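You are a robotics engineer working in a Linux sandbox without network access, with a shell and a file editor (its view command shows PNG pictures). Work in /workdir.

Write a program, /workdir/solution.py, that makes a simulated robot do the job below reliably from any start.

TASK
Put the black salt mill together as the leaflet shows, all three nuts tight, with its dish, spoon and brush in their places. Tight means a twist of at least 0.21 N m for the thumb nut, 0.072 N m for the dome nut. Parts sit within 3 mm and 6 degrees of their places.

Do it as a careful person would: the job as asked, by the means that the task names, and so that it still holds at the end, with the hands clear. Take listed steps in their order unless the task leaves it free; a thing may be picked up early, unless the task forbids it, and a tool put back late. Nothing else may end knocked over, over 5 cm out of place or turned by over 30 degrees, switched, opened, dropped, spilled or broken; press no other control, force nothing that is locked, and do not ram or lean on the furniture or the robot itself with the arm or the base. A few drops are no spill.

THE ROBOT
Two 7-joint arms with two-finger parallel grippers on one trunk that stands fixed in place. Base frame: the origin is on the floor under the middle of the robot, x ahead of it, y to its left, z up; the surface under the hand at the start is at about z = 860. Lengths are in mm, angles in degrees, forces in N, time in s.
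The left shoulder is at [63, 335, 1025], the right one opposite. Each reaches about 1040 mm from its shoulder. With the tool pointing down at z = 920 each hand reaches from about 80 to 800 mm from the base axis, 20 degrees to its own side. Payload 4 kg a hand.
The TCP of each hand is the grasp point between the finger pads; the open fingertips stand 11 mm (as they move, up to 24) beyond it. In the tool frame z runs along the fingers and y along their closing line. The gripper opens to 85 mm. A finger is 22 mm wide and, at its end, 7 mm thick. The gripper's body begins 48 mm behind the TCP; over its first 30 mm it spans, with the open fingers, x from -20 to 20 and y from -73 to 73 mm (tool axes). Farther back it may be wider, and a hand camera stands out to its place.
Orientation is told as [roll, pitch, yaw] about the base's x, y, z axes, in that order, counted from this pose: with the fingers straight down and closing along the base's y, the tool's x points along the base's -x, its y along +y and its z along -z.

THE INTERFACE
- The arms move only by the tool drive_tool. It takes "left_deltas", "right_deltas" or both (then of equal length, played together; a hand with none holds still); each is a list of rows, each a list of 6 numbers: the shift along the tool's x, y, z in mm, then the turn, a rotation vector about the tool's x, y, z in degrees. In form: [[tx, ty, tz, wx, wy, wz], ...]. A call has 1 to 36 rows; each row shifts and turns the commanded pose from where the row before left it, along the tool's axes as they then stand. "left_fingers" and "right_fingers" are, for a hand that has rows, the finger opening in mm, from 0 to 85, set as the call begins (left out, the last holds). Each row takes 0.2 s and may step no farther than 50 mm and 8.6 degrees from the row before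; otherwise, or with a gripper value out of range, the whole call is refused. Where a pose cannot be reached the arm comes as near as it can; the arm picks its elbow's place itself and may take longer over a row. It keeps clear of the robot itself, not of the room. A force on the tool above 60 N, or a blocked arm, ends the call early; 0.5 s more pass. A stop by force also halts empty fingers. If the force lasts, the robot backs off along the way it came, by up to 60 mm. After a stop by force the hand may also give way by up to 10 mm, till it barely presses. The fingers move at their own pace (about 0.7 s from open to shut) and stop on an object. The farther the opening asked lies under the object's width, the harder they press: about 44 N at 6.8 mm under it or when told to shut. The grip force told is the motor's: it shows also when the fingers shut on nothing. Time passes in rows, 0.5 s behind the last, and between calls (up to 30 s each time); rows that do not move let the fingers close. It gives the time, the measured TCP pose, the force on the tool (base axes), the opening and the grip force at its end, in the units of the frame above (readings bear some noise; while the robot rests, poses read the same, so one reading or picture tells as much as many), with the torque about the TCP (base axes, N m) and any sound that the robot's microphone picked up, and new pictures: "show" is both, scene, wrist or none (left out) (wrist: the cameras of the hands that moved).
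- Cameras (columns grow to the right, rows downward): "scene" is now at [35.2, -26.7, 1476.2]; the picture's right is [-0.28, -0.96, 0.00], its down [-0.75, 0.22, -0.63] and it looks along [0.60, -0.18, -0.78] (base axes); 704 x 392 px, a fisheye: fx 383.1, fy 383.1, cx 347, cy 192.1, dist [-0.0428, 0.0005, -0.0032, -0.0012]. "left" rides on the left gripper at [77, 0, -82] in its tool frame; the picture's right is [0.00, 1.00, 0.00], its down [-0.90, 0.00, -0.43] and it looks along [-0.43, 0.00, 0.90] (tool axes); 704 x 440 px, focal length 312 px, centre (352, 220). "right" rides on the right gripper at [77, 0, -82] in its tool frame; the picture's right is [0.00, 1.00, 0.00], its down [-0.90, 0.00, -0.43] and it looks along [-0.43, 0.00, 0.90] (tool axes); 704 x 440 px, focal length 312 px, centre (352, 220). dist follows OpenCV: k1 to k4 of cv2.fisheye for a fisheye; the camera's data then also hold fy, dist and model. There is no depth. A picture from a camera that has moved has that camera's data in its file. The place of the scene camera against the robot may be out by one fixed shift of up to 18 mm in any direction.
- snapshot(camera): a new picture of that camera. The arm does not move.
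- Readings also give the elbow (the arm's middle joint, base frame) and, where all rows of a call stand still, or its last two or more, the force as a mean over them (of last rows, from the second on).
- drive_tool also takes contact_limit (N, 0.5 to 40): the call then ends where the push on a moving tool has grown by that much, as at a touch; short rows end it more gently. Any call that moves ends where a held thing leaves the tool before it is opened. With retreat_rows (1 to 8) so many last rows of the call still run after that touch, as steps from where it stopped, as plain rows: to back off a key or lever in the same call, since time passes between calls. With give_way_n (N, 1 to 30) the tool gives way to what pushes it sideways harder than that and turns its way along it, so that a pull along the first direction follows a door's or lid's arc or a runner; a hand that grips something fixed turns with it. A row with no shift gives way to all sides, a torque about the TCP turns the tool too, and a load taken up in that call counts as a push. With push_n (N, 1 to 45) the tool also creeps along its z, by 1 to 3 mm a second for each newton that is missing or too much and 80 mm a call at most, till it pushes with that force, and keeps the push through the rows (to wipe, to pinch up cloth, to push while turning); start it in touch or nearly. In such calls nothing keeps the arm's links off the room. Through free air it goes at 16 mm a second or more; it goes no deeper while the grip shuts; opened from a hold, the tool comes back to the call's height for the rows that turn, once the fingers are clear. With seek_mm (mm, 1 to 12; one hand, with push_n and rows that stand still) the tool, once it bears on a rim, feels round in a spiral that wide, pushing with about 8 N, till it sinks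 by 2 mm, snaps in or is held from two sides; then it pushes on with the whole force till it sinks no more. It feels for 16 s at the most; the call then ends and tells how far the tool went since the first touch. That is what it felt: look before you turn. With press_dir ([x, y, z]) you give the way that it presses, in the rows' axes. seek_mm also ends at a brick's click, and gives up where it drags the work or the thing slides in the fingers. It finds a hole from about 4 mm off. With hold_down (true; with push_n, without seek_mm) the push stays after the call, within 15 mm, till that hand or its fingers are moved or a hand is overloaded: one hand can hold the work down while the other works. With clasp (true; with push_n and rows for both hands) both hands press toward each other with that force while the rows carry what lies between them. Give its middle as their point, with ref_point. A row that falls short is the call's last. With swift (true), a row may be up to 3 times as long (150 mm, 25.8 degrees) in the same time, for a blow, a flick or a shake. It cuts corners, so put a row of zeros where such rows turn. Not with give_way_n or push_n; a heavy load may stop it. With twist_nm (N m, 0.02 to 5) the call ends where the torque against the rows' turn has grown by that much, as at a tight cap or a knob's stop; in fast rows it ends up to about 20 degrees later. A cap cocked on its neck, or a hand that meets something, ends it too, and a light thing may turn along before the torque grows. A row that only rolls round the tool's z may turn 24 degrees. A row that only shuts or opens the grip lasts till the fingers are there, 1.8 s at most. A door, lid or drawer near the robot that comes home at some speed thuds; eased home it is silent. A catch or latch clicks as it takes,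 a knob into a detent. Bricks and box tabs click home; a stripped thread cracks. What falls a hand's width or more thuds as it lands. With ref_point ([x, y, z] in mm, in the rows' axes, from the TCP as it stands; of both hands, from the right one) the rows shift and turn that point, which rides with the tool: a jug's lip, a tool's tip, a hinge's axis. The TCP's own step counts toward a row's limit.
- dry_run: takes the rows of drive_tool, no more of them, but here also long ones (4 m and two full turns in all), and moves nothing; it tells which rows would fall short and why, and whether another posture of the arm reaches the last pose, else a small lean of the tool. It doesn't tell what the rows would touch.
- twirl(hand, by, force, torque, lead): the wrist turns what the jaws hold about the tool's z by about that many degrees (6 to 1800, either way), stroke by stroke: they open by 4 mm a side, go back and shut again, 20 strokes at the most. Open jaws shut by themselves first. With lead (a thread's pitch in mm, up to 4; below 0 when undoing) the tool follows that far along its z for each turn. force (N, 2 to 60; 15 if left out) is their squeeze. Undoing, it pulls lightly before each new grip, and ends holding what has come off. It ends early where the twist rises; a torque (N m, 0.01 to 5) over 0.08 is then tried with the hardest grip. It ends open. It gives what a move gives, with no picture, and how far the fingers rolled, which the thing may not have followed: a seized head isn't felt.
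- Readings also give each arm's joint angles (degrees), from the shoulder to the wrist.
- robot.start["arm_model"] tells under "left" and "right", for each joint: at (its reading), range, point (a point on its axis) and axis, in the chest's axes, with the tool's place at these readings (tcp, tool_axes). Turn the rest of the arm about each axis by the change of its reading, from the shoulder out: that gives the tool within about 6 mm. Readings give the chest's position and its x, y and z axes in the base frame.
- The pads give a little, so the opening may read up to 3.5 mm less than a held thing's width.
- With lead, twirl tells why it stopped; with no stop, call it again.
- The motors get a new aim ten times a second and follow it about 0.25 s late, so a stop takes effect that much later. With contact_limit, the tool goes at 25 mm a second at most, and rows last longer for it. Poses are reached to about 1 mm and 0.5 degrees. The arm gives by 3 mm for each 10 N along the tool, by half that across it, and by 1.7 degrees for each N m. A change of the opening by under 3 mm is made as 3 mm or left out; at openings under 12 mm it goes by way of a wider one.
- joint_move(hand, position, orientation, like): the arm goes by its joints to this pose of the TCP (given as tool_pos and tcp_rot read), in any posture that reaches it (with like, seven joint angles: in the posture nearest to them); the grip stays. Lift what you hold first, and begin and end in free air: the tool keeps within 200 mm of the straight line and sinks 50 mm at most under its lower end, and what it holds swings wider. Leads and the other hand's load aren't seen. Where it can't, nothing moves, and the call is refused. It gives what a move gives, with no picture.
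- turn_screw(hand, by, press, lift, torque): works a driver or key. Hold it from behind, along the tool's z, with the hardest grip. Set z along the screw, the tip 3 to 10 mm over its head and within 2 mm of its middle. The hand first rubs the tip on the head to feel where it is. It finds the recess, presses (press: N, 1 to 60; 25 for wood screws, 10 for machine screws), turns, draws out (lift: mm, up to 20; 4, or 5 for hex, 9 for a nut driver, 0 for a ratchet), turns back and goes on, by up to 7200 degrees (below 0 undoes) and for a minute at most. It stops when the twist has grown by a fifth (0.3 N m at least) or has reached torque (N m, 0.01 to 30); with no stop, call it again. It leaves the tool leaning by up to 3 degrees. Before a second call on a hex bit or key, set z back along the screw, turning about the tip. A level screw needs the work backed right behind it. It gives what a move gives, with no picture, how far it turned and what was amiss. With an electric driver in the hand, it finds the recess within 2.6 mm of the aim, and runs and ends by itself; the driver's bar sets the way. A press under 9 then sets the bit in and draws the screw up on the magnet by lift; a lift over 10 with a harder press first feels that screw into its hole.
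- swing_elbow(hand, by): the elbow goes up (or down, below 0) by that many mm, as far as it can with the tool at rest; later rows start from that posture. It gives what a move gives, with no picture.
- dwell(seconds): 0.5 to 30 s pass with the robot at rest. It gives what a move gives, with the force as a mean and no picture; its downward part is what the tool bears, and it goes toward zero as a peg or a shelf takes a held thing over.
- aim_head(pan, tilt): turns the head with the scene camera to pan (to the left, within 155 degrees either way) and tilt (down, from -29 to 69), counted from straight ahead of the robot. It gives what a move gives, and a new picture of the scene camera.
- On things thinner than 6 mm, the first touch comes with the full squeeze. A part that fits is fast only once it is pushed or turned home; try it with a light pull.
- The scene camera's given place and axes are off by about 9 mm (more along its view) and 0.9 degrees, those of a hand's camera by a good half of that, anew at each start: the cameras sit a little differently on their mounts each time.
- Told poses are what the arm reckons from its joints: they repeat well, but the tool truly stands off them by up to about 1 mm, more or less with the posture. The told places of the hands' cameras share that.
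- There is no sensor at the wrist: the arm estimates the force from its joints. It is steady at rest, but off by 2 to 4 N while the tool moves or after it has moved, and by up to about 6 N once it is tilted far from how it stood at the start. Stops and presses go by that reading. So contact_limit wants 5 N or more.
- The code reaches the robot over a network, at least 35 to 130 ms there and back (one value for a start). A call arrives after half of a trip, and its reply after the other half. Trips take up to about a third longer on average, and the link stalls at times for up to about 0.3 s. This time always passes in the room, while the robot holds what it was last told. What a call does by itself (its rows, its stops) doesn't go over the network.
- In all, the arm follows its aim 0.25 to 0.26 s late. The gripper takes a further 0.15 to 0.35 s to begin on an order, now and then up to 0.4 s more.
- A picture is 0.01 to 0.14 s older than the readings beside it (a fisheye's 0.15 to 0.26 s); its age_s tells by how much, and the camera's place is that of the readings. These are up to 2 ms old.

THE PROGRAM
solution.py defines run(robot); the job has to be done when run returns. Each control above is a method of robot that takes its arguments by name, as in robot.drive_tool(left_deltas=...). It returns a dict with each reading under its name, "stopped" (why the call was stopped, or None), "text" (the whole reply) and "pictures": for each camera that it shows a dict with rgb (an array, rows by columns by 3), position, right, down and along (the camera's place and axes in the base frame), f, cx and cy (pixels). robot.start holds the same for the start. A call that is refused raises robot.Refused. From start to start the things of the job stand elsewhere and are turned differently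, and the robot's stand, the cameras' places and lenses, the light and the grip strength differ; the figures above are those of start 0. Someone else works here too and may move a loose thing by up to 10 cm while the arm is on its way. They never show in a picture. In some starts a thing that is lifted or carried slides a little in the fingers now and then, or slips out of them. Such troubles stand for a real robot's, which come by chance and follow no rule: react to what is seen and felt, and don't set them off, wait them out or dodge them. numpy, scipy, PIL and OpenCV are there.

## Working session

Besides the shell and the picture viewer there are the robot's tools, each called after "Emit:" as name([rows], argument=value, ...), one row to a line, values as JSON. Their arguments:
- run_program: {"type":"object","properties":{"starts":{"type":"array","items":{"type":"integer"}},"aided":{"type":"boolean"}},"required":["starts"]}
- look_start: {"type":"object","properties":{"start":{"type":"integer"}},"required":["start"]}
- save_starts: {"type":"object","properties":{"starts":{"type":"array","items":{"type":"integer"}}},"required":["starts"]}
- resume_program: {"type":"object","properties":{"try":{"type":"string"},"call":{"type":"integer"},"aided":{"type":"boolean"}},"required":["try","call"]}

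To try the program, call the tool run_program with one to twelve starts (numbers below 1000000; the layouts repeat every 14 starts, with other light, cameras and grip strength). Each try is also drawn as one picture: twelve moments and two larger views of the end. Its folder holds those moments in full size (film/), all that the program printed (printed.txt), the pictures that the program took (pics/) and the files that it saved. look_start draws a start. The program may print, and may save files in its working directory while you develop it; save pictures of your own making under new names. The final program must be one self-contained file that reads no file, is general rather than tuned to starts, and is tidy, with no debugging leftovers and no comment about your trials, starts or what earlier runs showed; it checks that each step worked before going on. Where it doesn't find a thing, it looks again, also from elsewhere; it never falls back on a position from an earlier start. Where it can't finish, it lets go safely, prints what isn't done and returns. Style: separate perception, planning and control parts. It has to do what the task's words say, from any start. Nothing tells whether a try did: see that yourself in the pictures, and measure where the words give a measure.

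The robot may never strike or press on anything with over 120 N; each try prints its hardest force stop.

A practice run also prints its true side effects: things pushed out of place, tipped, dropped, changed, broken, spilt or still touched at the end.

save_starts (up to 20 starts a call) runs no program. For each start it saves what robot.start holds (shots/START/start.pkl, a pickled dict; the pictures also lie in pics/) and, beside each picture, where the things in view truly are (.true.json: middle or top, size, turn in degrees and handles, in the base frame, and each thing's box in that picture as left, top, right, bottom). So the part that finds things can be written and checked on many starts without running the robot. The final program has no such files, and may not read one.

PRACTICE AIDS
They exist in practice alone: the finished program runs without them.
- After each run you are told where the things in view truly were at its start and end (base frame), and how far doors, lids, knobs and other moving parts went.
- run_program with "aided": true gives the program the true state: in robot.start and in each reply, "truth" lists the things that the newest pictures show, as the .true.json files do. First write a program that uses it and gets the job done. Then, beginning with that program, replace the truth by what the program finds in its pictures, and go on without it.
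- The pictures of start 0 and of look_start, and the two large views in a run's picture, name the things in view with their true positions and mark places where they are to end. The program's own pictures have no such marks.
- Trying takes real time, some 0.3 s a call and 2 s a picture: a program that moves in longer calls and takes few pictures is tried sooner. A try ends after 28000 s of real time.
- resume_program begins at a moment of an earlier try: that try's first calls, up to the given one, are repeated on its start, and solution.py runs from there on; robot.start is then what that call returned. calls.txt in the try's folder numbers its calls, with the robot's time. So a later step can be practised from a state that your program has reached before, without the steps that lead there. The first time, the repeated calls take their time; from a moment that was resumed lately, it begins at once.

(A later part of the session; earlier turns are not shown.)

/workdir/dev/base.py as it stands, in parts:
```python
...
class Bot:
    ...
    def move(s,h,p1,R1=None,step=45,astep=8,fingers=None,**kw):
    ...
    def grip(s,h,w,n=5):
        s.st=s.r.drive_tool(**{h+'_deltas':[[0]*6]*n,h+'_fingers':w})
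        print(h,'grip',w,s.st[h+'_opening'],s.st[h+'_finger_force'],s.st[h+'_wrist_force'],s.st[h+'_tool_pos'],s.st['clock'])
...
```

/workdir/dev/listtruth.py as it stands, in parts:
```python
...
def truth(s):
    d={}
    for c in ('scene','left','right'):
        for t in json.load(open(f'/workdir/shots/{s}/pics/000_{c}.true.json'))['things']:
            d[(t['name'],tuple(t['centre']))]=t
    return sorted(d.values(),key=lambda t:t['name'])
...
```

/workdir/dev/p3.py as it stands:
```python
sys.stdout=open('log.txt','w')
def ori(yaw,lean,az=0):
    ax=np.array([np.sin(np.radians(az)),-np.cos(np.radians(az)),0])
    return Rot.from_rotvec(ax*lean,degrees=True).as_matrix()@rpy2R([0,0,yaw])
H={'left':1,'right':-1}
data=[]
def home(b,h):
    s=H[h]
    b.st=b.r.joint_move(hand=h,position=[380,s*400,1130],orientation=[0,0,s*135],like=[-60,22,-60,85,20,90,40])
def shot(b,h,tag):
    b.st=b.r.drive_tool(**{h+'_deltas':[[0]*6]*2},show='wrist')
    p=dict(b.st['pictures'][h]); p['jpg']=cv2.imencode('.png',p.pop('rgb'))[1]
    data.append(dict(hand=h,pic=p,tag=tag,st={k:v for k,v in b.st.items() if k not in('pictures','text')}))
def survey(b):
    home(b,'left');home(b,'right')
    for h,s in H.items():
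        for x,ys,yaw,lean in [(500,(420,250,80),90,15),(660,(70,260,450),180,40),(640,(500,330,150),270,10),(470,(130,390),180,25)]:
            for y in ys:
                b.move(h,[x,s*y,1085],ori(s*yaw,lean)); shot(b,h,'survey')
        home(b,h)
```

Emit:
run_program(starts=[0,1,2,3,5,6,7,8,9,10,11,12], aided=true)

```text
start 0: the program ran to its end; ended at 84 s after 48 calls; force stops 0; side effects: none; picture: runs/006_start0/film.png
truly, at the start (base frame, mm): mill base middle [627.0, -95.0, 908.0], turned -74.0 degrees; small glass dish middle [588.0, 97.0, 895.0], turned 85.0 degrees; wooden pillar middle [465.0, 194.0, 904.0], turned -103.0 degrees; wooden pillar middle [438.0, 266.0, 904.0], turned 3.0 degrees; wooden bridge middle [695.0, 158.0, 884.0], turned 102.0 degrees; burr ring middle [785.0, -408.0, 878.0], turned -92.0 degrees; burr shaft middle [726.0, -453.0, 913.0], turned -80.0 degrees; glass hopper middle [616.0, -229.0, 885.0], turned 8.0 degrees; hopper cover middle [520.0, -524.0, 886.0], turned 36.0 degrees; spacer ring middle [512.0, -458.0, 883.0], turned 93.0 degrees; iron crank middle [481.0, -310.0, 892.0], turned -103.0 degrees; wooden grip middle [684.0, -375.0, 894.0], turned 74.0 degrees; salt spoon middle [595.0, 269.0, 917.0], turned -80.0 degrees; burr brush middle [606.0, 205.0, 913.0], turned -80.0 degrees; thumb nut middle [673.0, 287.0, 885.0], turned -152.0 degrees; thumb nut middle [550.0, 307.0, 872.0], turned 10.0 degrees
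truly, at the end (base frame, mm): mill base middle [627.0, -95.0, 908.0], turned -74.0 degrees; small glass dish middle [588.0, 97.0, 895.0], turned 85.0 degrees; wooden pillar middle [465.0, 194.0, 904.0], turned -103.0 degrees; wooden pillar middle [438.0, 266.0, 904.0], turned 3.0 degrees; wooden bridge middle [695.0, 158.0, 884.0], turned 102.0 degrees; burr ring middle [785.0, -408.0, 878.0], turned -92.0 degrees; burr shaft middle [726.0, -453.0, 913.0], turned -80.0 degrees; glass hopper middle [616.0, -229.0, 885.0], turned 8.0 degrees; hopper cover middle [520.0, -524.0, 886.0], turned 36.0 degrees; spacer ring middle [512.0, -458.0, 883.0], turned 93.0 degrees; iron crank middle [481.0, -310.0, 892.0], turned -103.0 degrees; wooden grip middle [684.0, -375.0, 894.0], turned 74.0 degrees; salt spoon middle [595.0, 269.0, 917.0], turned -80.0 degrees; burr brush middle [606.0, 205.0, 913.0], turned -80.0 degrees; thumb nut middle [673.0, 287.0, 885.0], turned -152.0 degrees; thumb nut middle [550.0, 307.0, 872.0], turned 10.0 degrees

start 1: the program ran to its end; ended at 89 s after 48 calls; force stops 0; side effects: none; picture: runs/006_start1/film.png
truly, at the start (base frame, mm): mill base middle [615.0, -24.0, 908.0], turned 104.0 degrees; small glass dish middle [439.0, 132.0, 895.0], turned -29.0 degrees; wooden pillar middle [566.0, 399.0, 871.0], turned -180.0 degrees; wooden pillar middle [528.0, 219.0, 904.0], turned 25.0 degrees; wooden bridge middle [696.0, 226.0, 884.0], turned -95.0 degrees; burr ring middle [673.0, -406.0, 878.0], turned -123.0 degrees; glass hopper middle [591.0, -282.0, 901.0], turned -88.0 degrees; hopper cover middle [443.0, -176.0, 886.0], turned -19.0 degrees; spacer ring middle [588.0, -225.0, 883.0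], turned 147.0 degrees; iron crank middle [520.0, -250.0, 892.0], turned -79.0 degrees; wooden grip middle [660.0, -262.0, 894.0], turned -43.0 degrees; salt spoon middle [627.0, 318.0, 917.0], turned -95.0 degrees; burr brush middle [621.0, 253.0, 913.0], turned -95.0 degrees; thumb nut middle [436.0, 338.0, 875.0], turned 81.0 degrees; thumb nut middle [575.0, 204.0, 885.0], turned 82.0 degrees; dome nut middle [570.0, -367.0, 888.0], turned 174.0 degrees
truly, at the end (base frame, mm): mill base middle [615.0, -24.0, 908.0], turned 104.0 degrees; small glass dish middle [439.0, 132.0, 895.0], turned -29.0 degrees; wooden pillar middle [566.0, 399.0, 871.0], turned -180.0 degrees; wooden pillar middle [528.0, 219.0, 904.0], turned 25.0 degrees; wooden bridge middle [696.0, 226.0, 884.0], turned -95.0 degrees; burr ring middle [673.0, -406.0, 878.0], turned -123.0 degrees; burr shaft middle [685.0, -340.0, 913.0], turned -88.0 degrees; glass hopper middle [591.0, -282.0, 901.0], turned -88.0 degrees; hopper cover middle [443.0, -176.0, 886.0], turned -19.0 degrees; iron crank middle [520.0, -250.0, 892.0], turned -79.0 degrees; wooden grip middle [660.0, -262.0, 894.0], turned -43.0 degrees; salt spoon middle [627.0, 318.0, 917.0], turned -95.0 degrees; burr brush middle [621.0, 253.0, 913.0], turned -95.0 degrees; thumb nut middle [436.0, 338.0, 875.0], turned 81.0 degrees; thumb nut middle [575.0, 204.0, 885.0], turned 82.0 degrees; dome nut middle [570.0, -367.0, 888.0], turned 174.0 degrees

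start 2: the program ran to its end; ended at 91 s after 48 calls; force stops 0; side effects: none; picture: runs/006_start2/film.png
truly, at the start (base frame, mm): mill base middle [588.0, -53.0, 908.0], turned 145.0 degrees; small glass dish middle [462.0, 385.0, 889.0], turned -80.0 degrees; wooden pillar middle [600.0, 132.0, 904.0], turned 89.0 degrees; wooden pillar middle [448.0, 306.0, 904.0], turned 148.0 degrees; wooden bridge middle [689.0, 219.0, 884.0], turned -97.0 degrees; burr ring middle [756.0, -371.0, 888.0], turned -115.0 degrees; burr shaft middle [709.0, -423.0, 913.0], turned -92.0 degrees; glass hopper middle [627.0, -330.0, 901.0], turned 31.0 degrees; hopper cover middle [488.0, -292.0, 886.0], turned -93.0 degrees; spacer ring middle [625.0, -401.0, 883.0], turned 27.0 degrees; iron crank middle [574.0, -231.0, 892.0], turned -66.0 degrees; wooden grip middle [533.0, -443.0, 894.0], turned -82.0 degrees; salt spoon middle [622.0, 313.0, 917.0], turned -97.0 degrees; burr brush middle [614.0, 249.0, 913.0], turned -97.0 degrees; thumb nut middle [546.0, 368.0, 872.0], turned 98.0 degrees; dome nut middle [703.0, -331.0, 888.0], turned -79.0 degrees
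truly, at the end (base frame, mm): mill base middle [588.0, -53.0, 908.0], turned 145.0 degrees; small glass dish middle [462.0, 385.0, 889.0], turned -80.0 degrees; wooden pillar middle [600.0, 132.0, 904.0], turned 89.0 degrees; wooden pillar middle [448.0, 306.0, 904.0], turned 148.0 degrees; wooden bridge middle [689.0, 219.0, 884.0], turned -97.0 degrees; burr ring middle [756.0, -371.0, 888.0], turned -115.0 degrees; burr shaft middle [709.0, -423.0, 913.0], turned -92.0 degrees; glass hopper middle [627.0, -330.0, 901.0], turned 31.0 degrees; hopper cover middle [488.0, -292.0, 886.0], turned -93.0 degrees; iron crank middle [574.0, -231.0, 892.0], turned -66.0 degrees; wooden grip middle [533.0, -443.0, 894.0], turned -82.0 degrees; salt spoon middle [622.0, 313.0, 917.0], turned -97.0 degrees; burr brush middle [614.0, 249.0, 913.0], turned -97.0 degrees; thumb nut middle [546.0, 368.0, 872.0], turned 98.0 degrees; thumb nut middle [693.0, 376.0, 867.0], turned 68.0 degrees; dome nut middle [703.0, -331.0, 888.0], turned -79.0 degrees

start 3: the program ran to its end; ended at 86 s after 48 calls; force stops 0; side effects: none; picture: runs/006_start3/film.png
truly, at the start (base frame, mm): mill base middle [672.0, -4.0, 908.0], turned -93.0 degrees; small glass dish middle [616.0, 153.0, 895.0], turned 175.0 degrees; wooden pillar middle [531.0, 412.0, 871.0], turned -174.0 degrees; wooden pillar middle [732.0, 112.0, 878.0], turned -177.0 degrees; wooden bridge middle [742.0, 310.0, 884.0], turned -99.0 degrees; burr ring middle [748.0, -181.0, 888.0], turned -101.0 degrees; burr shaft middle [734.0, -351.0, 913.0], turned -95.0 degrees; glass hopper middle [528.0, -372.0, 901.0], turned -165.0 degrees; hopper cover middle [715.0, -266.0, 886.0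], turned 39.0 degrees; spacer ring middle [510.0, -193.0, 883.0], turned 140.0 degrees; iron crank middle [603.0, -256.0, 892.0], turned -96.0 degrees; wooden grip middle [613.0, -386.0, 894.0], turned 23.0 degrees; salt spoon middle [661.0, 341.0, 917.0], turned -87.0 degrees; burr brush middle [665.0, 276.0, 913.0], turned -87.0 degrees; thumb nut middle [571.0, 410.0, 867.0], turned -45.0 degrees; thumb nut middle [633.0, 227.0, 885.0], turned 80.0 degrees
truly, at the end (base frame, mm): mill base middle [672.0, -4.0, 908.0], turned -93.0 degrees; small glass dish middle [616.0, 153.0, 895.0], turned 175.0 degrees; wooden pillar middle [531.0, 412.0, 871.0], turned -174.0 degrees; wooden pillar middle [732.0, 112.0, 878.0], turned -177.0 degrees; wooden bridge middle [742.0, 310.0, 884.0], turned -99.0 degrees; burr ring middle [748.0, -181.0, 888.0], turned -101.0 degrees; burr shaft middle [734.0, -351.0, 913.0], turned -95.0 degrees; glass hopper middle [528.0, -372.0, 901.0], turned -165.0 degrees; hopper cover middle [715.0, -266.0, 886.0], turned 39.0 degrees; spacer ring middle [510.0, -193.0, 883.0], turned 140.0 degrees; iron crank middle [603.0, -256.0, 892.0], turned -96.0 degrees; wooden grip middle [613.0, -386.0, 894.0], turned 23.0 degrees; salt spoon middle [661.0, 341.0, 917.0], turned -87.0 degrees; burr brush middle [665.0, 276.0, 913.0], turned -87.0 degrees; thumb nut middle [571.0, 410.0, 867.0], turned -45.0 degrees; thumb nut middle [633.0, 227.0, 885.0], turned 80.0 degrees

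start 5: the program ran to its end; ended at 94 s after 48 calls; force stops 0; side effects: none; picture: runs/006_start5/film.png
truly, at the start (base frame, mm): mill base middle [549.0, -41.0, 908.0], turned -155.0 degrees; small glass dish middle [455.0, 277.0, 896.0], turned -164.0 degrees; wooden pillar middle [481.0, 384.0, 871.0], turned -6.0 degrees; wooden pillar middle [464.0, 194.0, 904.0], turned -102.0 degrees; wooden bridge middle [702.0, 242.0, 884.0], turned -88.0 degrees; burr ring middle [471.0, -211.0, 870.0], turned -90.0 degrees; burr shaft middle [748.0, -448.0, 907.0], turned -55.0 degrees; glass hopper middle [733.0, -266.0, 901.0], turned 158.0 degrees; hopper cover middle [588.0, -235.0, 886.0], turned -66.0 degrees; spacer ring middle [553.0, -360.0, 883.0], turned 177.0 degrees; iron crank middle [516.0, -439.0, 892.0], turned -50.0 degrees; wooden grip middle [756.0, -396.0, 894.0], turned 126.0 degrees; burr brush middle [623.0, 260.0, 913.0], turned -88.0 degrees; thumb nut middle [515.0, 107.0, 872.0], turned 144.0 degrees; thumb nut middle [683.0, 88.0, 867.0], turned 46.0 degrees; dome nut middle [526.0, -243.0, 888.0], turned 178.0 degrees
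truly, at the end (base frame, mm): mill base middle [549.0, -41.0, 908.0], turned -155.0 degrees; small glass dish middle [455.0, 277.0, 896.0], turned -164.0 degrees; wooden pillar middle [481.0, 384.0, 871.0], turned -6.0 degrees; wooden pillar middle [464.0, 194.0, 904.0], turned -102.0 degrees; wooden bridge middle [702.0, 242.0, 884.0], turned -88.0 degrees; burr ring middle [471.0, -211.0, 870.0], turned -90.0 degrees; burr shaft middle [748.0, -448.0, 907.0], turned -55.0 degrees; glass hopper middle [733.0, -266.0, 901.0], turned 158.0 degrees; hopper cover middle [588.0, -235.0, 886.0], turned -66.0 degrees; spacer ring middle [553.0, -360.0, 883.0], turned 177.0 degrees; iron crank middle [516.0, -439.0, 892.0], turned -50.0 degrees; wooden grip middle [756.0, -396.0, 894.0], turned 126.0 degrees; salt spoon middle [622.0, 325.0, 917.0], turned -88.0 degrees; burr brush middle [623.0, 260.0, 913.0], turned -88.0 degrees; thumb nut middle [515.0, 107.0, 872.0], turned 144.0 degrees; thumb nut middle [683.0, 88.0, 867.0], turned 46.0 degrees

start 6: the program ran to its end; ended at 90 s after 48 calls; force stops 0; side effects: none; picture: runs/006_start6/film.png
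truly, at the start (base frame, mm): mill base middle [554.0, -103.0, 908.0], turned -99.0 degrees; small glass dish middle [448.0, 259.0, 896.0], turned -21.0 degrees; wooden pillar middle [554.0, 243.0, 904.0], turned 155.0 degrees; wooden pillar middle [456.0, 168.0, 904.0], turned 75.0 degrees; wooden bridge middle [687.0, 126.0, 884.0], turned 93.0 degrees; burr ring middle [721.0, -364.0, 888.0], turned -61.0 degrees; burr shaft middle [645.0, -189.0, 870.0], turned -179.0 degrees; glass hopper middle [476.0, -486.0, 901.0], turned 82.0 degrees; hopper cover middle [747.0, -447.0, 886.0], turned -64.0 degrees; spacer ring middle [578.0, -434.0, 883.0], turned 127.0 degrees; iron crank middle [591.0, -320.0, 892.0], turned 63.0 degrees; wooden grip middle [610.0, -478.0, 894.0], turned 86.0 degrees; salt spoon middle [620.0, 301.0, 917.0], turned -95.0 degrees; burr brush middle [615.0, 236.0, 913.0], turned -95.0 degrees; thumb nut middle [494.0, 344.0, 885.0], turned 9.0 degrees; thumb nut middle [701.0, 291.0, 885.0], turned 155.0 degrees
truly, at the end (base frame, mm): mill base middle [554.0, -103.0, 908.0], turned -99.0 degrees; small glass dish middle [448.0, 259.0, 896.0], turned -21.0 degrees; wooden pillar middle [554.0, 243.0, 904.0], turned 155.0 degrees; wooden pillar middle [456.0, 168.0, 904.0], turned 75.0 degrees; wooden bridge middle [687.0, 126.0, 884.0], turned 93.0 degrees; burr ring middle [721.0, -364.0, 888.0], turned -61.0 degrees; burr shaft middle [645.0, -189.0, 870.0], turned -179.0 degrees; glass hopper middle [476.0, -486.0, 901.0], turned 82.0 degrees; hopper cover middle [747.0, -447.0, 886.0], turned -64.0 degrees; spacer ring middle [578.0, -434.0, 883.0], turned 127.0 degrees; iron crank middle [591.0, -320.0, 892.0], turned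 63.0 degrees; wooden grip middle [610.0, -478.0, 894.0], turned 86.0 degrees; salt spoon middle [620.0, 301.0, 917.0], turned -95.0 degrees; burr brush middle [615.0, 236.0, 913.0], turned -95.0 degrees; thumb nut middle [494.0, 344.0, 885.0], turned 9.0 degrees; thumb nut middle [701.0, 291.0, 885.0], turned 155.0 degrees

start 7: the program ran to its end; ended at 87 s after 48 calls; force stops 0; side effects: none; picture: runs/006_start7/film.png
truly, at the start (base frame, mm): mill base middle [565.0, -88.0, 908.0], turned 54.0 degrees; small glass dish middle [554.0, 107.0, 895.0], turned -98.0 degrees; wooden pillar middle [431.0, 317.0, 904.0], turned 112.0 degrees; wooden pillar middle [682.0, 53.0, 871.0], turned 174.0 degrees; wooden bridge middle [683.0, 205.0, 884.0], turned -90.0 degrees; burr ring middle [714.0, -314.0, 888.0], turned 32.0 degrees; burr shaft middle [605.0, -581.0, 870.0], turned -7.0 degrees; glass hopper middle [486.0, -268.0, 901.0], turned -140.0 degrees; hopper cover middle [596.0, -367.0, 886.0], turned -95.0 degrees; spacer ring middle [704.0, -485.0, 883.0], turned -106.0 degrees; iron crank middle [756.0, -424.0, 885.0], turned 137.0 degrees; wooden grip middle [659.0, -205.0, 876.0], turned 70.0 degrees; salt spoon middle [605.0, 289.0, 917.0], turned -90.0 degrees; burr brush middle [605.0, 224.0, 913.0], turned -90.0 degrees; thumb nut middle [557.0, 272.0, 885.0], turned -153.0 degrees; thumb nut middle [560.0, 217.0, 885.0], turned 90.0 degrees
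truly, at the end (base frame, mm): mill base middle [565.0, -88.0, 908.0], turned 54.0 degrees; small glass dish middle [554.0, 107.0, 895.0], turned -98.0 degrees; wooden pillar middle [431.0, 317.0, 904.0], turned 112.0 degrees; wooden pillar middle [682.0, 53.0, 871.0], turned 174.0 degrees; wooden bridge middle [683.0, 205.0, 884.0], turned -90.0 degrees; burr ring middle [714.0, -314.0, 888.0], turned 32.0 degrees; burr shaft middle [605.0, -581.0, 870.0], turned -7.0 degrees; glass hopper middle [486.0, -268.0, 901.0], turned -140.0 degrees; hopper cover middle [596.0, -367.0, 886.0], turned -95.0 degrees; iron crank middle [756.0, -424.0, 885.0], turned 137.0 degrees; wooden grip middle [659.0, -205.0, 876.0], turned 70.0 degrees; salt spoon middle [605.0, 289.0, 917.0], turned -90.0 degrees; burr brush middle [605.0, 224.0, 913.0], turned -90.0 degrees; thumb nut middle [557.0, 272.0, 885.0], turned -153.0 degrees; thumb nut middle [560.0, 217.0, 885.0], turned 90.0 degrees; dome nut middle [647.0, -429.0, 888.0], turned -36.0 degrees

start 8: the program ran to its end; ended at 86 s after 48 calls; force stops 0; side effects: none; picture: runs/006_start8/film.png
truly, at the start (base frame, mm): mill base middle [608.0, 45.0, 908.0], turned -176.0 degrees; small glass dish middle [581.0, 297.0, 895.0], turned -168.0 degrees; wooden pillar middle [485.0, 305.0, 904.0], turned -21.0 degrees; wooden pillar middle [546.0, 404.0, 904.0], turned -131.0 degrees; wooden bridge middle [702.0, 300.0, 884.0], turned -92.0 degrees; burr ring middle [648.0, -160.0, 888.0], turned -86.0 degrees; burr shaft middle [679.0, -282.0, 913.0], turned -88.0 degrees; glass hopper middle [470.0, -214.0, 901.0], turned 84.0 degrees; hopper cover middle [541.0, -149.0, 886.0],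 turned -77.0 degrees; spacer ring middle [721.0, -204.0, 883.0], turned -59.0 degrees; iron crank middle [543.0, -298.0, 892.0], turned 154.0 degrees; wooden grip middle [533.0, -243.0, 894.0], turned -179.0 degrees; salt spoon middle [615.0, 472.0, 917.0], turned -90.0 degrees; burr brush middle [615.0, 407.0, 913.0], turned -90.0 degrees; thumb nut middle [505.0, 542.0, 867.0], turned -165.0 degrees; thumb nut middle [429.0, 306.0, 874.0], turned 155.0 degrees
truly, at the end (base frame, mm): mill base middle [608.0, 45.0, 908.0], turned -176.0 degrees; small glass dish middle [581.0, 297.0, 895.0], turned -168.0 degrees; wooden pillar middle [485.0, 305.0, 904.0], turned -21.0 degrees; wooden pillar middle [546.0, 404.0, 904.0], turned -131.0 degrees; wooden bridge middle [702.0, 300.0, 884.0], turned -92.0 degrees; burr ring middle [648.0, -160.0, 888.0], turned -86.0 degrees; burr shaft middle [679.0, -282.0, 913.0], turned -88.0 degrees; glass hopper middle [470.0, -214.0, 901.0], turned 84.0 degrees; hopper cover middle [541.0, -149.0, 886.0], turned -77.0 degrees; iron crank middle [543.0, -298.0, 892.0], turned 154.0 degrees; wooden grip middle [533.0, -243.0, 894.0], turned -179.0 degrees; salt spoon middle [615.0, 472.0, 917.0], turned -90.0 degrees; burr brush middle [615.0, 407.0, 913.0], turned -90.0 degrees; thumb nut middle [505.0, 542.0, 867.0], turned -165.0 degrees; thumb nut middle [429.0, 306.0, 874.0], turned 155.0 degrees; dome nut middle [475.0, -319.0, 888.0], turned 174.0 degrees

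start 9: the program ran to its end; ended at 88 s after 48 calls; force stops 0; side effects: none; picture: runs/006_start9/film.png
truly, at the start (base frame, mm): mill base middle [548.0, -48.0, 908.0], turned -22.0 degrees; small glass dish middle [436.0, 128.0, 895.0], turned -118.0 degrees; wooden pillar middle [500.0, 357.0, 904.0], turned -56.0 degrees; wooden pillar middle [424.0, 201.0, 904.0], turned 112.0 degrees; wooden bridge middle [600.0, 187.0, 884.0], turned -148.0 degrees; burr ring middle [546.0, -455.0, 888.0], turned -100.0 degrees; burr shaft middle [666.0, -405.0, 913.0], turned -84.0 degrees; glass hopper middle [576.0, -268.0, 901.0], turned -84.0 degrees; hopper cover middle [595.0, -352.0, 886.0], turned -84.0 degrees; spacer ring middle [419.0, -292.0, 883.0], turned 36.0 degrees; iron crank middle [511.0, -335.0, 892.0], turned -92.0 degrees; wooden grip middle [604.0, -452.0, 894.0], turned 16.0 degrees; salt spoon middle [547.0, 341.0, 917.0], turned -82.0 degrees; burr brush middle [557.0, 276.0, 913.0], turned -82.0 degrees; thumb nut middle [372.0, 262.0, 873.0], turned -78.0 degrees; thumb nut middle [484.0, 297.0, 885.0], turned -111.0 degrees
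truly, at the end (base frame, mm): mill base middle [548.0, -48.0, 908.0], turned -22.0 degrees; small glass dish middle [436.0, 128.0, 895.0], turned -118.0 degrees; wooden pillar middle [500.0, 357.0, 904.0], turned -56.0 degrees; wooden pillar middle [424.0, 201.0, 904.0], turned 112.0 degrees; wooden bridge middle [600.0, 187.0, 884.0], turned -148.0 degrees; burr ring middle [546.0, -455.0, 888.0], turned -100.0 degrees; burr shaft middle [666.0, -405.0, 913.0], turned -84.0 degrees; glass hopper middle [576.0, -268.0, 901.0], turned -84.0 degrees; hopper cover middle [595.0, -352.0, 886.0], turned -84.0 degrees; spacer ring middle [419.0, -292.0, 883.0], turned 36.0 degrees; iron crank middle [511.0, -335.0, 892.0], turned -92.0 degrees; wooden grip middle [604.0, -452.0, 894.0], turned 16.0 degrees; salt spoon middle [547.0, 341.0, 917.0], turned -82.0 degrees; burr brush middle [557.0, 276.0, 913.0], turned -82.0 degrees; thumb nut middle [372.0, 262.0, 873.0], turned -78.0 degrees; thumb nut middle [484.0, 297.0, 885.0], turned -111.0 degrees

start 10: the program ran to its end; ended at 85 s after 48 calls; force stops 0; side effects: none; picture: runs/006_start10/film.png
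truly, at the start (base frame, mm): mill base middle [624.0, -59.0, 908.0], turned -44.0 degrees; small glass dish middle [623.0, 146.0, 895.0], turned 108.0 degrees; wooden pillar middle [511.0, 204.0, 904.0], turned 107.0 degrees; wooden pillar middle [481.0, 285.0, 904.0], turned -98.0 degrees; wooden bridge middle [722.0, 258.0, 884.0], turned -89.0 degrees; burr ring middle [794.0, -255.0, 888.0], turned 13.0 degrees; burr shaft middle [765.0, -424.0, 913.0], turned -96.0 degrees; glass hopper middle [693.0, -344.0, 901.0], turned -94.0 degrees; hopper cover middle [770.0, -349.0, 886.0], turned 100.0 degrees; spacer ring middle [585.0, -380.0, 883.0], turned -169.0 degrees; iron crank middle [502.0, -310.0, 868.0], turned 93.0 degrees; wooden grip middle [581.0, -419.0, 894.0], turned -26.0 degrees; salt spoon middle [642.0, 341.0, 917.0], turned -89.0 degrees; burr brush middle [644.0, 276.0, 913.0], turned -89.0 degrees; thumb nut middle [659.0, 221.0, 885.0], turned -148.0 degrees; thumb nut middle [486.0, 347.0, 885.0], turned -36.0 degrees
truly, at the end (base frame, mm): mill base middle [624.0, -59.0, 908.0], turned -44.0 degrees; small glass dish middle [623.0, 146.0, 895.0], turned 108.0 degrees; wooden pillar middle [511.0, 204.0, 904.0], turned 107.0 degrees; wooden pillar middle [481.0, 285.0, 904.0], turned -98.0 degrees; wooden bridge middle [722.0, 258.0, 884.0], turned -89.0 degrees; burr ring middle [794.0, -255.0, 888.0], turned 13.0 degrees; burr shaft middle [765.0, -424.0, 913.0], turned -96.0 degrees; glass hopper middle [693.0, -344.0, 901.0], turned -94.0 degrees; hopper cover middle [770.0, -349.0, 886.0], turned 100.0 degrees; spacer ring middle [585.0, -380.0, 883.0], turned -169.0 degrees; iron crank middle [502.0, -310.0, 868.0], turned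 93.0 degrees; wooden grip middle [581.0, -419.0, 894.0], turned -26.0 degrees; salt spoon middle [642.0, 341.0, 917.0], turned -89.0 degrees; burr brush middle [644.0, 276.0, 913.0], turned -89.0 degrees; thumb nut middle [659.0, 221.0, 885.0], turned -148.0 degrees; thumb nut middle [486.0, 347.0, 885.0], turned -36.0 degrees

start 11: the program ran to its end; ended at 92 s after 48 calls; force stops 0; side effects: none; picture: runs/006_start11/film.png
truly, at the start (base frame, mm): mill base middle [555.0, -45.0, 908.0], turned -27.0 degrees; small glass dish middle [617.0, 124.0, 895.0], turned -86.0 degrees; wooden pillar middle [546.0, 153.0, 904.0], turned -159.0 degrees; wooden pillar middle [600.0, 186.0, 904.0], turned -55.0 degrees; wooden bridge middle [687.0, 229.0, 884.0], turned -87.0 degrees; burr ring middle [737.0, -340.0, 888.0], turned 70.0 degrees; burr shaft middle [733.0, -421.0, 913.0], turned -91.0 degrees; glass hopper middle [762.0, -270.0, 901.0], turned 20.0 degrees; hopper cover middle [640.0, -319.0, 886.0], turned 34.0 degrees; spacer ring middle [523.0, -384.0, 883.0], turned -64.0 degrees; iron crank middle [522.0, -321.0, 892.0], turned -33.0 degrees; wooden grip middle [502.0, -247.0, 894.0], turned 10.0 degrees; salt spoon middle [605.0, 310.0, 917.0], turned -87.0 degrees; burr brush middle [608.0, 245.0, 913.0], turned -87.0 degrees; thumb nut middle [435.0, 230.0, 885.0], turned 148.0 degrees; thumb nut middle [419.0, 70.0, 867.0], turned 122.0 degrees
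truly, at the end (base frame, mm): mill base middle [555.0, -45.0, 908.0], turned -27.0 degrees; small glass dish middle [617.0, 124.0, 895.0], turned -86.0 degrees; wooden pillar middle [546.0, 153.0, 904.0], turned -159.0 degrees; wooden pillar middle [600.0, 186.0, 904.0], turned -55.0 degrees; wooden bridge middle [687.0, 229.0, 884.0], turned -87.0 degrees; burr ring middle [737.0, -340.0, 888.0], turned 70.0 degrees; burr shaft middle [733.0, -421.0, 913.0], turned -91.0 degrees; glass hopper middle [762.0, -270.0, 901.0], turned 20.0 degrees; hopper cover middle [640.0, -319.0, 886.0], turned 34.0 degrees; spacer ring middle [523.0, -384.0, 883.0], turned -64.0 degrees; iron crank middle [522.0, -321.0, 892.0], turned -33.0 degrees; wooden grip middle [502.0, -247.0, 894.0], turned 10.0 degrees; salt spoon middle [605.0, 310.0, 917.0], turned -87.0 degrees; burr brush middle [608.0, 245.0, 913.0], turned -87.0 degrees; thumb nut middle [435.0, 230.0, 885.0], turned 148.0 degrees; thumb nut middle [419.0, 70.0, 867.0], turned 122.0 degrees

start 12: the program ran to its end; ended at 97 s after 48 calls; force stops 0; side effects: none; picture: runs/006_start12/film.png
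truly, at the start (base frame, mm): mill base middle [564.0, 83.0, 908.0], turned 174.0 degrees; small glass dish middle [436.0, 476.0, 890.0], turned -3.0 degrees; wooden pillar middle [559.0, 189.0, 871.0], turned -176.0 degrees; wooden pillar middle [481.0, 364.0, 904.0], turned -153.0 degrees; wooden bridge middle [687.0, 371.0, 884.0], turned -83.0 degrees; burr ring middle [766.0, -219.0, 888.0], turned 146.0 degrees; burr shaft middle [730.0, -308.0, 913.0], turned -85.0 degrees; glass hopper middle [457.0, -146.0, 891.0], turned -150.0 degrees; hopper cover middle [537.0, -287.0, 886.0], turned -4.0 degrees; spacer ring middle [670.0, -191.0, 883.0], turned 113.0 degrees; iron crank middle [630.0, -154.0, 892.0], turned -5.0 degrees; wooden grip middle [528.0, -204.0, 894.0], turned 93.0 degrees; salt spoon middle [599.0, 447.0, 917.0], turned -83.0 degrees; burr brush middle [607.0, 382.0, 913.0], turned -83.0 degrees; thumb nut middle [436.0, 250.0, 872.0], turned -110.0 degrees; thumb nut middle [423.0, 355.0, 872.0], turned 18.0 degrees
truly, at the end (base frame, mm): mill base middle [564.0, 83.0, 908.0], turned 174.0 degrees; small glass dish middle [436.0, 476.0, 890.0], turned -3.0 degrees; wooden pillar middle [559.0, 189.0, 871.0], turned -176.0 degrees; wooden pillar middle [481.0, 364.0, 904.0], turned -153.0 degrees; wooden bridge middle [687.0, 371.0, 884.0], turned -83.0 degrees; burr ring middle [766.0, -219.0, 888.0], turned 146.0 degrees; burr shaft middle [730.0, -308.0, 913.0], turned -85.0 degrees; glass hopper middle [457.0, -146.0, 891.0], turned -150.0 degrees; hopper cover middle [537.0, -287.0, 886.0], turned -4.0 degrees; spacer ring middle [670.0, -191.0, 883.0], turned 113.0 degrees; iron crank middle [630.0, -154.0, 892.0], turned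 -5.0 degrees; wooden grip middle [528.0, -204.0, 894.0], turned 93.0 degrees; salt spoon middle [599.0, 447.0, 917.0], turned -83.0 degrees; burr brush middle [607.0, 382.0, 913.0], turned -83.0 degrees; thumb nut middle [436.0, 250.0, 872.0], turned -110.0 degrees; thumb nut middle [423.0, 355.0, 872.0], turned 18.0 degrees
```

```bash
ls /workdir/runs
```

```text
003_start1
004_start15
005_start13
006_start0
006_start1
006_start10
006_start11
006_start12
006_start2
006_start3
006_start5
006_start6
006_start7
006_start8
006_start9
```

```bash
cd /workdir
cat > dev/p4.py <<'E'
def tip(w): return 11+np.sqrt(57.15**2-(37-(85-w)/2)**2)-43.55
def run(robot):
    b=Bot(robot)
    survey(b)
    T={}
    for d in data:
        for t in d['st']['truth']:
            if t['tilt']==0: T[t['name']]=t
    def turn(h,p,y0,y1):
        for y in np.linspace(y0,y1,int(abs(y1-y0)//100)+2)[1:]: b.move(h,p,ori(y,0))
    # oblique looks at the base
    c=np.array(T['mill base']['centre'])
    for yaw,lean,off in ((135,0,(20,30)),(200,0,(-20,0)),(260,0,(0,-30))):
        b.move('left',[c[0]+off[0],c[1]+off[1],1060],ori(yaw,lean)); b.move('left',[c[0]+off[0],c[1]+off[1],990]); shot(b,'left','base')
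    b.move('left',[c[0],c[1],1100])
    home(b,'left')
    for h,o,s,items in (('left','right',1,[('small glass dish',58,14,None),('thumb nut',30,8,None),('wooden pillar',22,15,None),('salt spoon',12,62,0),('burr brush',18,18,0)]),
                        ('right','left',-1,[('burr ring',42,7,None),('burr shaft',10,45,0),('hopper cover',54,8,None),('spacer ring',20,7,None),('wooden grip',24,12,None),('dome nut',22,16,None),('glass hopper',50,14,None),('iron crank',13,27,0)])):
        b.move(o,[520,-s*250,1130],ori(-s*200,0)); b.move(o,[520,-s*250,1130],ori(-s*270,0))
        Ro=ori(-s*270,64.5,s*90); Po=np.array([520,-s*165,1130])-Ro@[77,0,-82]
        b.move(o,Po,Ro)
        cur=s*135
        for name,w,depth,rel in items:
            t=T[name]; x,y,_=t['centre']; top=t['foot_top_z'][1]
            yaw=s*200 if rel is None else s*200+((t['yaw']+rel-s*200+90)%180-90)
            turn(h,[x,y,1100],cur,yaw)
            z=top-depth+tip(w)
            b.move(h,[x,y,max(z+30,top+35)],fingers=min(85,w+20)); shot(b,h,'pre '+name)
            b.move(h,[x,y,z],step=8,contact_limit=12)
            b.grip(h,0 if w<20 else w-4)
            b.move(h,[x,y,1130],step=20)
            turn(h,[520,s*100,1150],yaw,s*270)
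            zc=1130+(z-t['centre'][2])
            b.move(h,[520,0,zc]); shot(b,h,'held '+name); shot(b,o,'side '+name)
            b.move(h,[520,s*25,zc]); b.move(h,[520,s*25,zc],ori(s*270,45,-s*90)); shot(b,o,'under '+name)
            b.move(h,[520,s*100,1150],ori(s*270,0))
            turn(h,[x,y,1130],s*270,yaw)
            b.move(h,[x,y,z+25]); b.move(h,[x,y,z+25]); b.move(h,[x,y,z],step=5,contact_limit=10); b.grip(h,min(85,w+20)); b.move(h,[x,y,1100]); cur=yaw
        b.move(o,[450,-s*300,1130],ori(-s*270,0))
        home(b,h);home(b,o); b.grip(h,85)
        pickle.dump(data,open('data.pkl','wb'))
    sys.stdout.flush()
E
cat dev/base.py dev/p3.py dev/p4.py > solution.py
```

```text
(no output)
```

Emit:
run_program(starts=[9], aided=true)

```text
start 9: the program crashed; ended at 476 s after 269 calls; force stops 0; side effects: none; picture: runs/007_start9/film.png
truly, at the start (base frame, mm): mill base middle [548.0, -48.0, 908.0], turned -22.0 degrees; small glass dish middle [436.0, 128.0, 895.0], turned -118.0 degrees; wooden pillar middle [500.0, 357.0, 904.0], turned -56.0 degrees; wooden pillar middle [424.0, 201.0, 904.0], turned 112.0 degrees; wooden bridge middle [600.0, 187.0, 884.0], turned -148.0 degrees; burr ring middle [546.0, -455.0, 888.0], turned -100.0 degrees; burr shaft middle [666.0, -405.0, 913.0], turned -84.0 degrees; glass hopper middle [576.0, -268.0, 901.0], turned -84.0 degrees; hopper cover middle [595.0, -352.0, 886.0], turned -84.0 degrees; spacer ring middle [419.0, -292.0, 883.0], turned 36.0 degrees; iron crank middle [511.0, -335.0, 892.0], turned -92.0 degrees; wooden grip middle [604.0, -452.0, 894.0], turned 16.0 degrees; salt spoon middle [547.0, 341.0, 917.0], turned -82.0 degrees; burr brush middle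 [557.0, 276.0, 913.0], turned -82.0 degrees; thumb nut middle [372.0, 262.0, 873.0], turned -78.0 degrees; thumb nut middle [484.0, 297.0, 885.0], turned -111.0 degrees
truly, at the end (base frame, mm): mill base middle [548.0, -48.0, 908.0], turned -22.0 degrees; small glass dish middle [436.0, 128.0, 896.0], turned -115.0 degrees; wooden pillar middle [500.0, 357.0, 904.0], turned -56.0 degrees; wooden pillar middle [423.0, 201.0, 904.0], turned 112.0 degrees; wooden bridge middle [600.0, 187.0, 884.0], turned -148.0 degrees; burr ring middle [545.0, -455.0, 888.0], turned -97.0 degrees; burr shaft middle [666.0, -405.0, 913.0], turned -84.0 degrees; glass hopper middle [576.0, -268.0, 901.0], turned -84.0 degrees; hopper cover middle [595.0, -353.0, 886.0], turned -91.0 degrees; spacer ring middle [420.0, -292.0, 883.0], turned 37.0 degrees; iron crank middle [511.0, -335.0, 892.0], turned -92.0 degrees; wooden grip middle [604.0, -453.0, 894.0], turned 15.0 degrees; salt spoon middle [547.0, 340.0, 917.0], turned -82.0 degrees; burr brush middle [557.0, 276.0, 914.0], turned -81.0 degrees; thumb nut middle [372.0, 262.0, 873.0], turned -78.0 degrees; thumb nut middle [488.0, 283.0, 885.0], turned -115.0 degrees
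Traceback (most recent call last):
  File "solution.py", line 75, in run
    t=T[name]; x,y,_=t['centre']; top=t['foot_top_z'][1]
      ~^^^^^^
KeyError: 'dome nut'
```

```bash
cd /workdir; grep -E "grip|STOP" runs/007_start9/log.txt | cut -c1-200
```

```text
left grip 54 57.9 18.2 [0.7, 0.5, 1.2] [435.9, 127.6, 918.0] 132.1
left grip 78 78.1 0.0 [0.9, 0.2, 2.0] [435.9, 128.3, 918.5] 155.0
left grip 26 29.1 18.2 [2.0, 1.0, 1.1] [484.1, 297.7, 909.0] 166.0
STOP stopped in row 6 (left hand): the held thing left the tool; the commanded pose is now the measured one
STOP stopped in row 6 (left hand): the force on the tool changed by as much as was asked; the commanded pose now lies on the row's line, as far along as the tool got
left grip 50 50.6 0.0 [0.3, 0.6, 0.4] [483.8, 297.2, 915.6] 187.7
left grip 18 22.7 21.0 [0.5, 1.5, 1.1] [424.4, 201.4, 939.1] 196.7
left grip 42 41.9 0.1 [0.6, 1.7, 0.7] [423.9, 201.4, 939.3] 218.7
left grip 0 12.2 31.6 [-0.2, 1.4, 1.4] [547.0, 341.3, 932.7] 230.2
left grip 32 31.7 0.0 [0.3, 2.2, 0.3] [546.6, 340.7, 932.7] 251.1
left grip 0 17.9 32.3 [0.3, 0.0, 2.4] [556.7, 276.0, 969.5] 260.9
left grip 38 38.1 0.1 [0.5, -0.2, 0.5] [556.6, 275.8, 969.8] 280.6
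left grip 85 85.1 0.1 [1.8, 0.9, 0.2] [380.2, 400.2, 1130.0] 303.4
right grip 38 41.3 18.8 [-0.3, -0.1, 0.8] [546.5, -455.8, 913.2] 319.4
right grip 62 62.7 0.0 [-0.6, 0.7, 0.4] [546.1, -455.2, 913.7] 341.4
right grip 0 9.9 32.2 [0.6, 0.3, 1.2] [665.7, -405.2, 940.8] 352.4
right grip 30 30.1 0.0 [-1.0, 1.3, 0.3] [665.9, -404.8, 940.9] 374.5
right grip 50 54.1 17.7 [-0.3, 0.5, 0.5] [594.7, -352.1, 906.9] 384.6
right grip 74 73.9 0.0 [-0.7, -0.4, 0.0] [595.3, -352.5, 907.4] 406.9
right grip 16 19.8 18.1 [-0.6, -0.4, -0.2] [418.4, -291.9, 905.5] 417.1
right grip 40 40.0 0.1 [0.0, 0.6, 1.0] [419.1, -291.6, 905.4] 440.3
right grip 20 23.7 18.0 [-0.1, 0.8, 0.6] [604.5, -452.7, 923.2] 451.4
right grip 44 43.5 0.0 [-0.3, 0.4, 1.0] [604.0, -452.0, 925.4] 474.3
```

```bash
cd /workdir/runs/007_start9/pics; python3 - <<'E'
import cv2,numpy as np,glob
fs=sorted(glob.glob('*.png'))[3+22+3:]
print(fs)
rows=[]
for k in range(0,len(fs),4):
    a,b,c,d=fs[k:k+4]
    r=[cv2.imread(b)[200:440,232:472][::-1,::-1],cv2.imread(c)[100:340,232:472][::-1,::-1],cv2.imread(d)[120:360,232:472][::-1,::-1]]
    rows.append(np.hstack(r))
out=np.vstack([np.hstack(rows[i:i+2]) for i in range(0,10,2)])
cv2.imwrite('/workdir/dev/m.png',out)
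E
```

```text
['084_left.png', '092_left.png', '093_right.png', '096_right.png', '108_left.png', '115_left.png', '116_right.png', '120_right.png', '131_left.png', '139_left.png', '140_right.png', '143_right.png', '154_left.png', '161_left.png', '162_right.png', '165_right.png', '177_left.png', '183_left.png', '184_right.png', '188_right.png', '207_right.png', '214_right.png', '215_left.png', '218_left.png', '229_right.png', '236_right.png', '237_left.png', '240_left.png', '251_right.png', '257_right.png', '258_left.png', '262_left.png', '272_right.png', '279_right.png', '280_left.png', '283_left.png', '294_right.png', '300_right.png', '301_left.png', '304_left.png']
```

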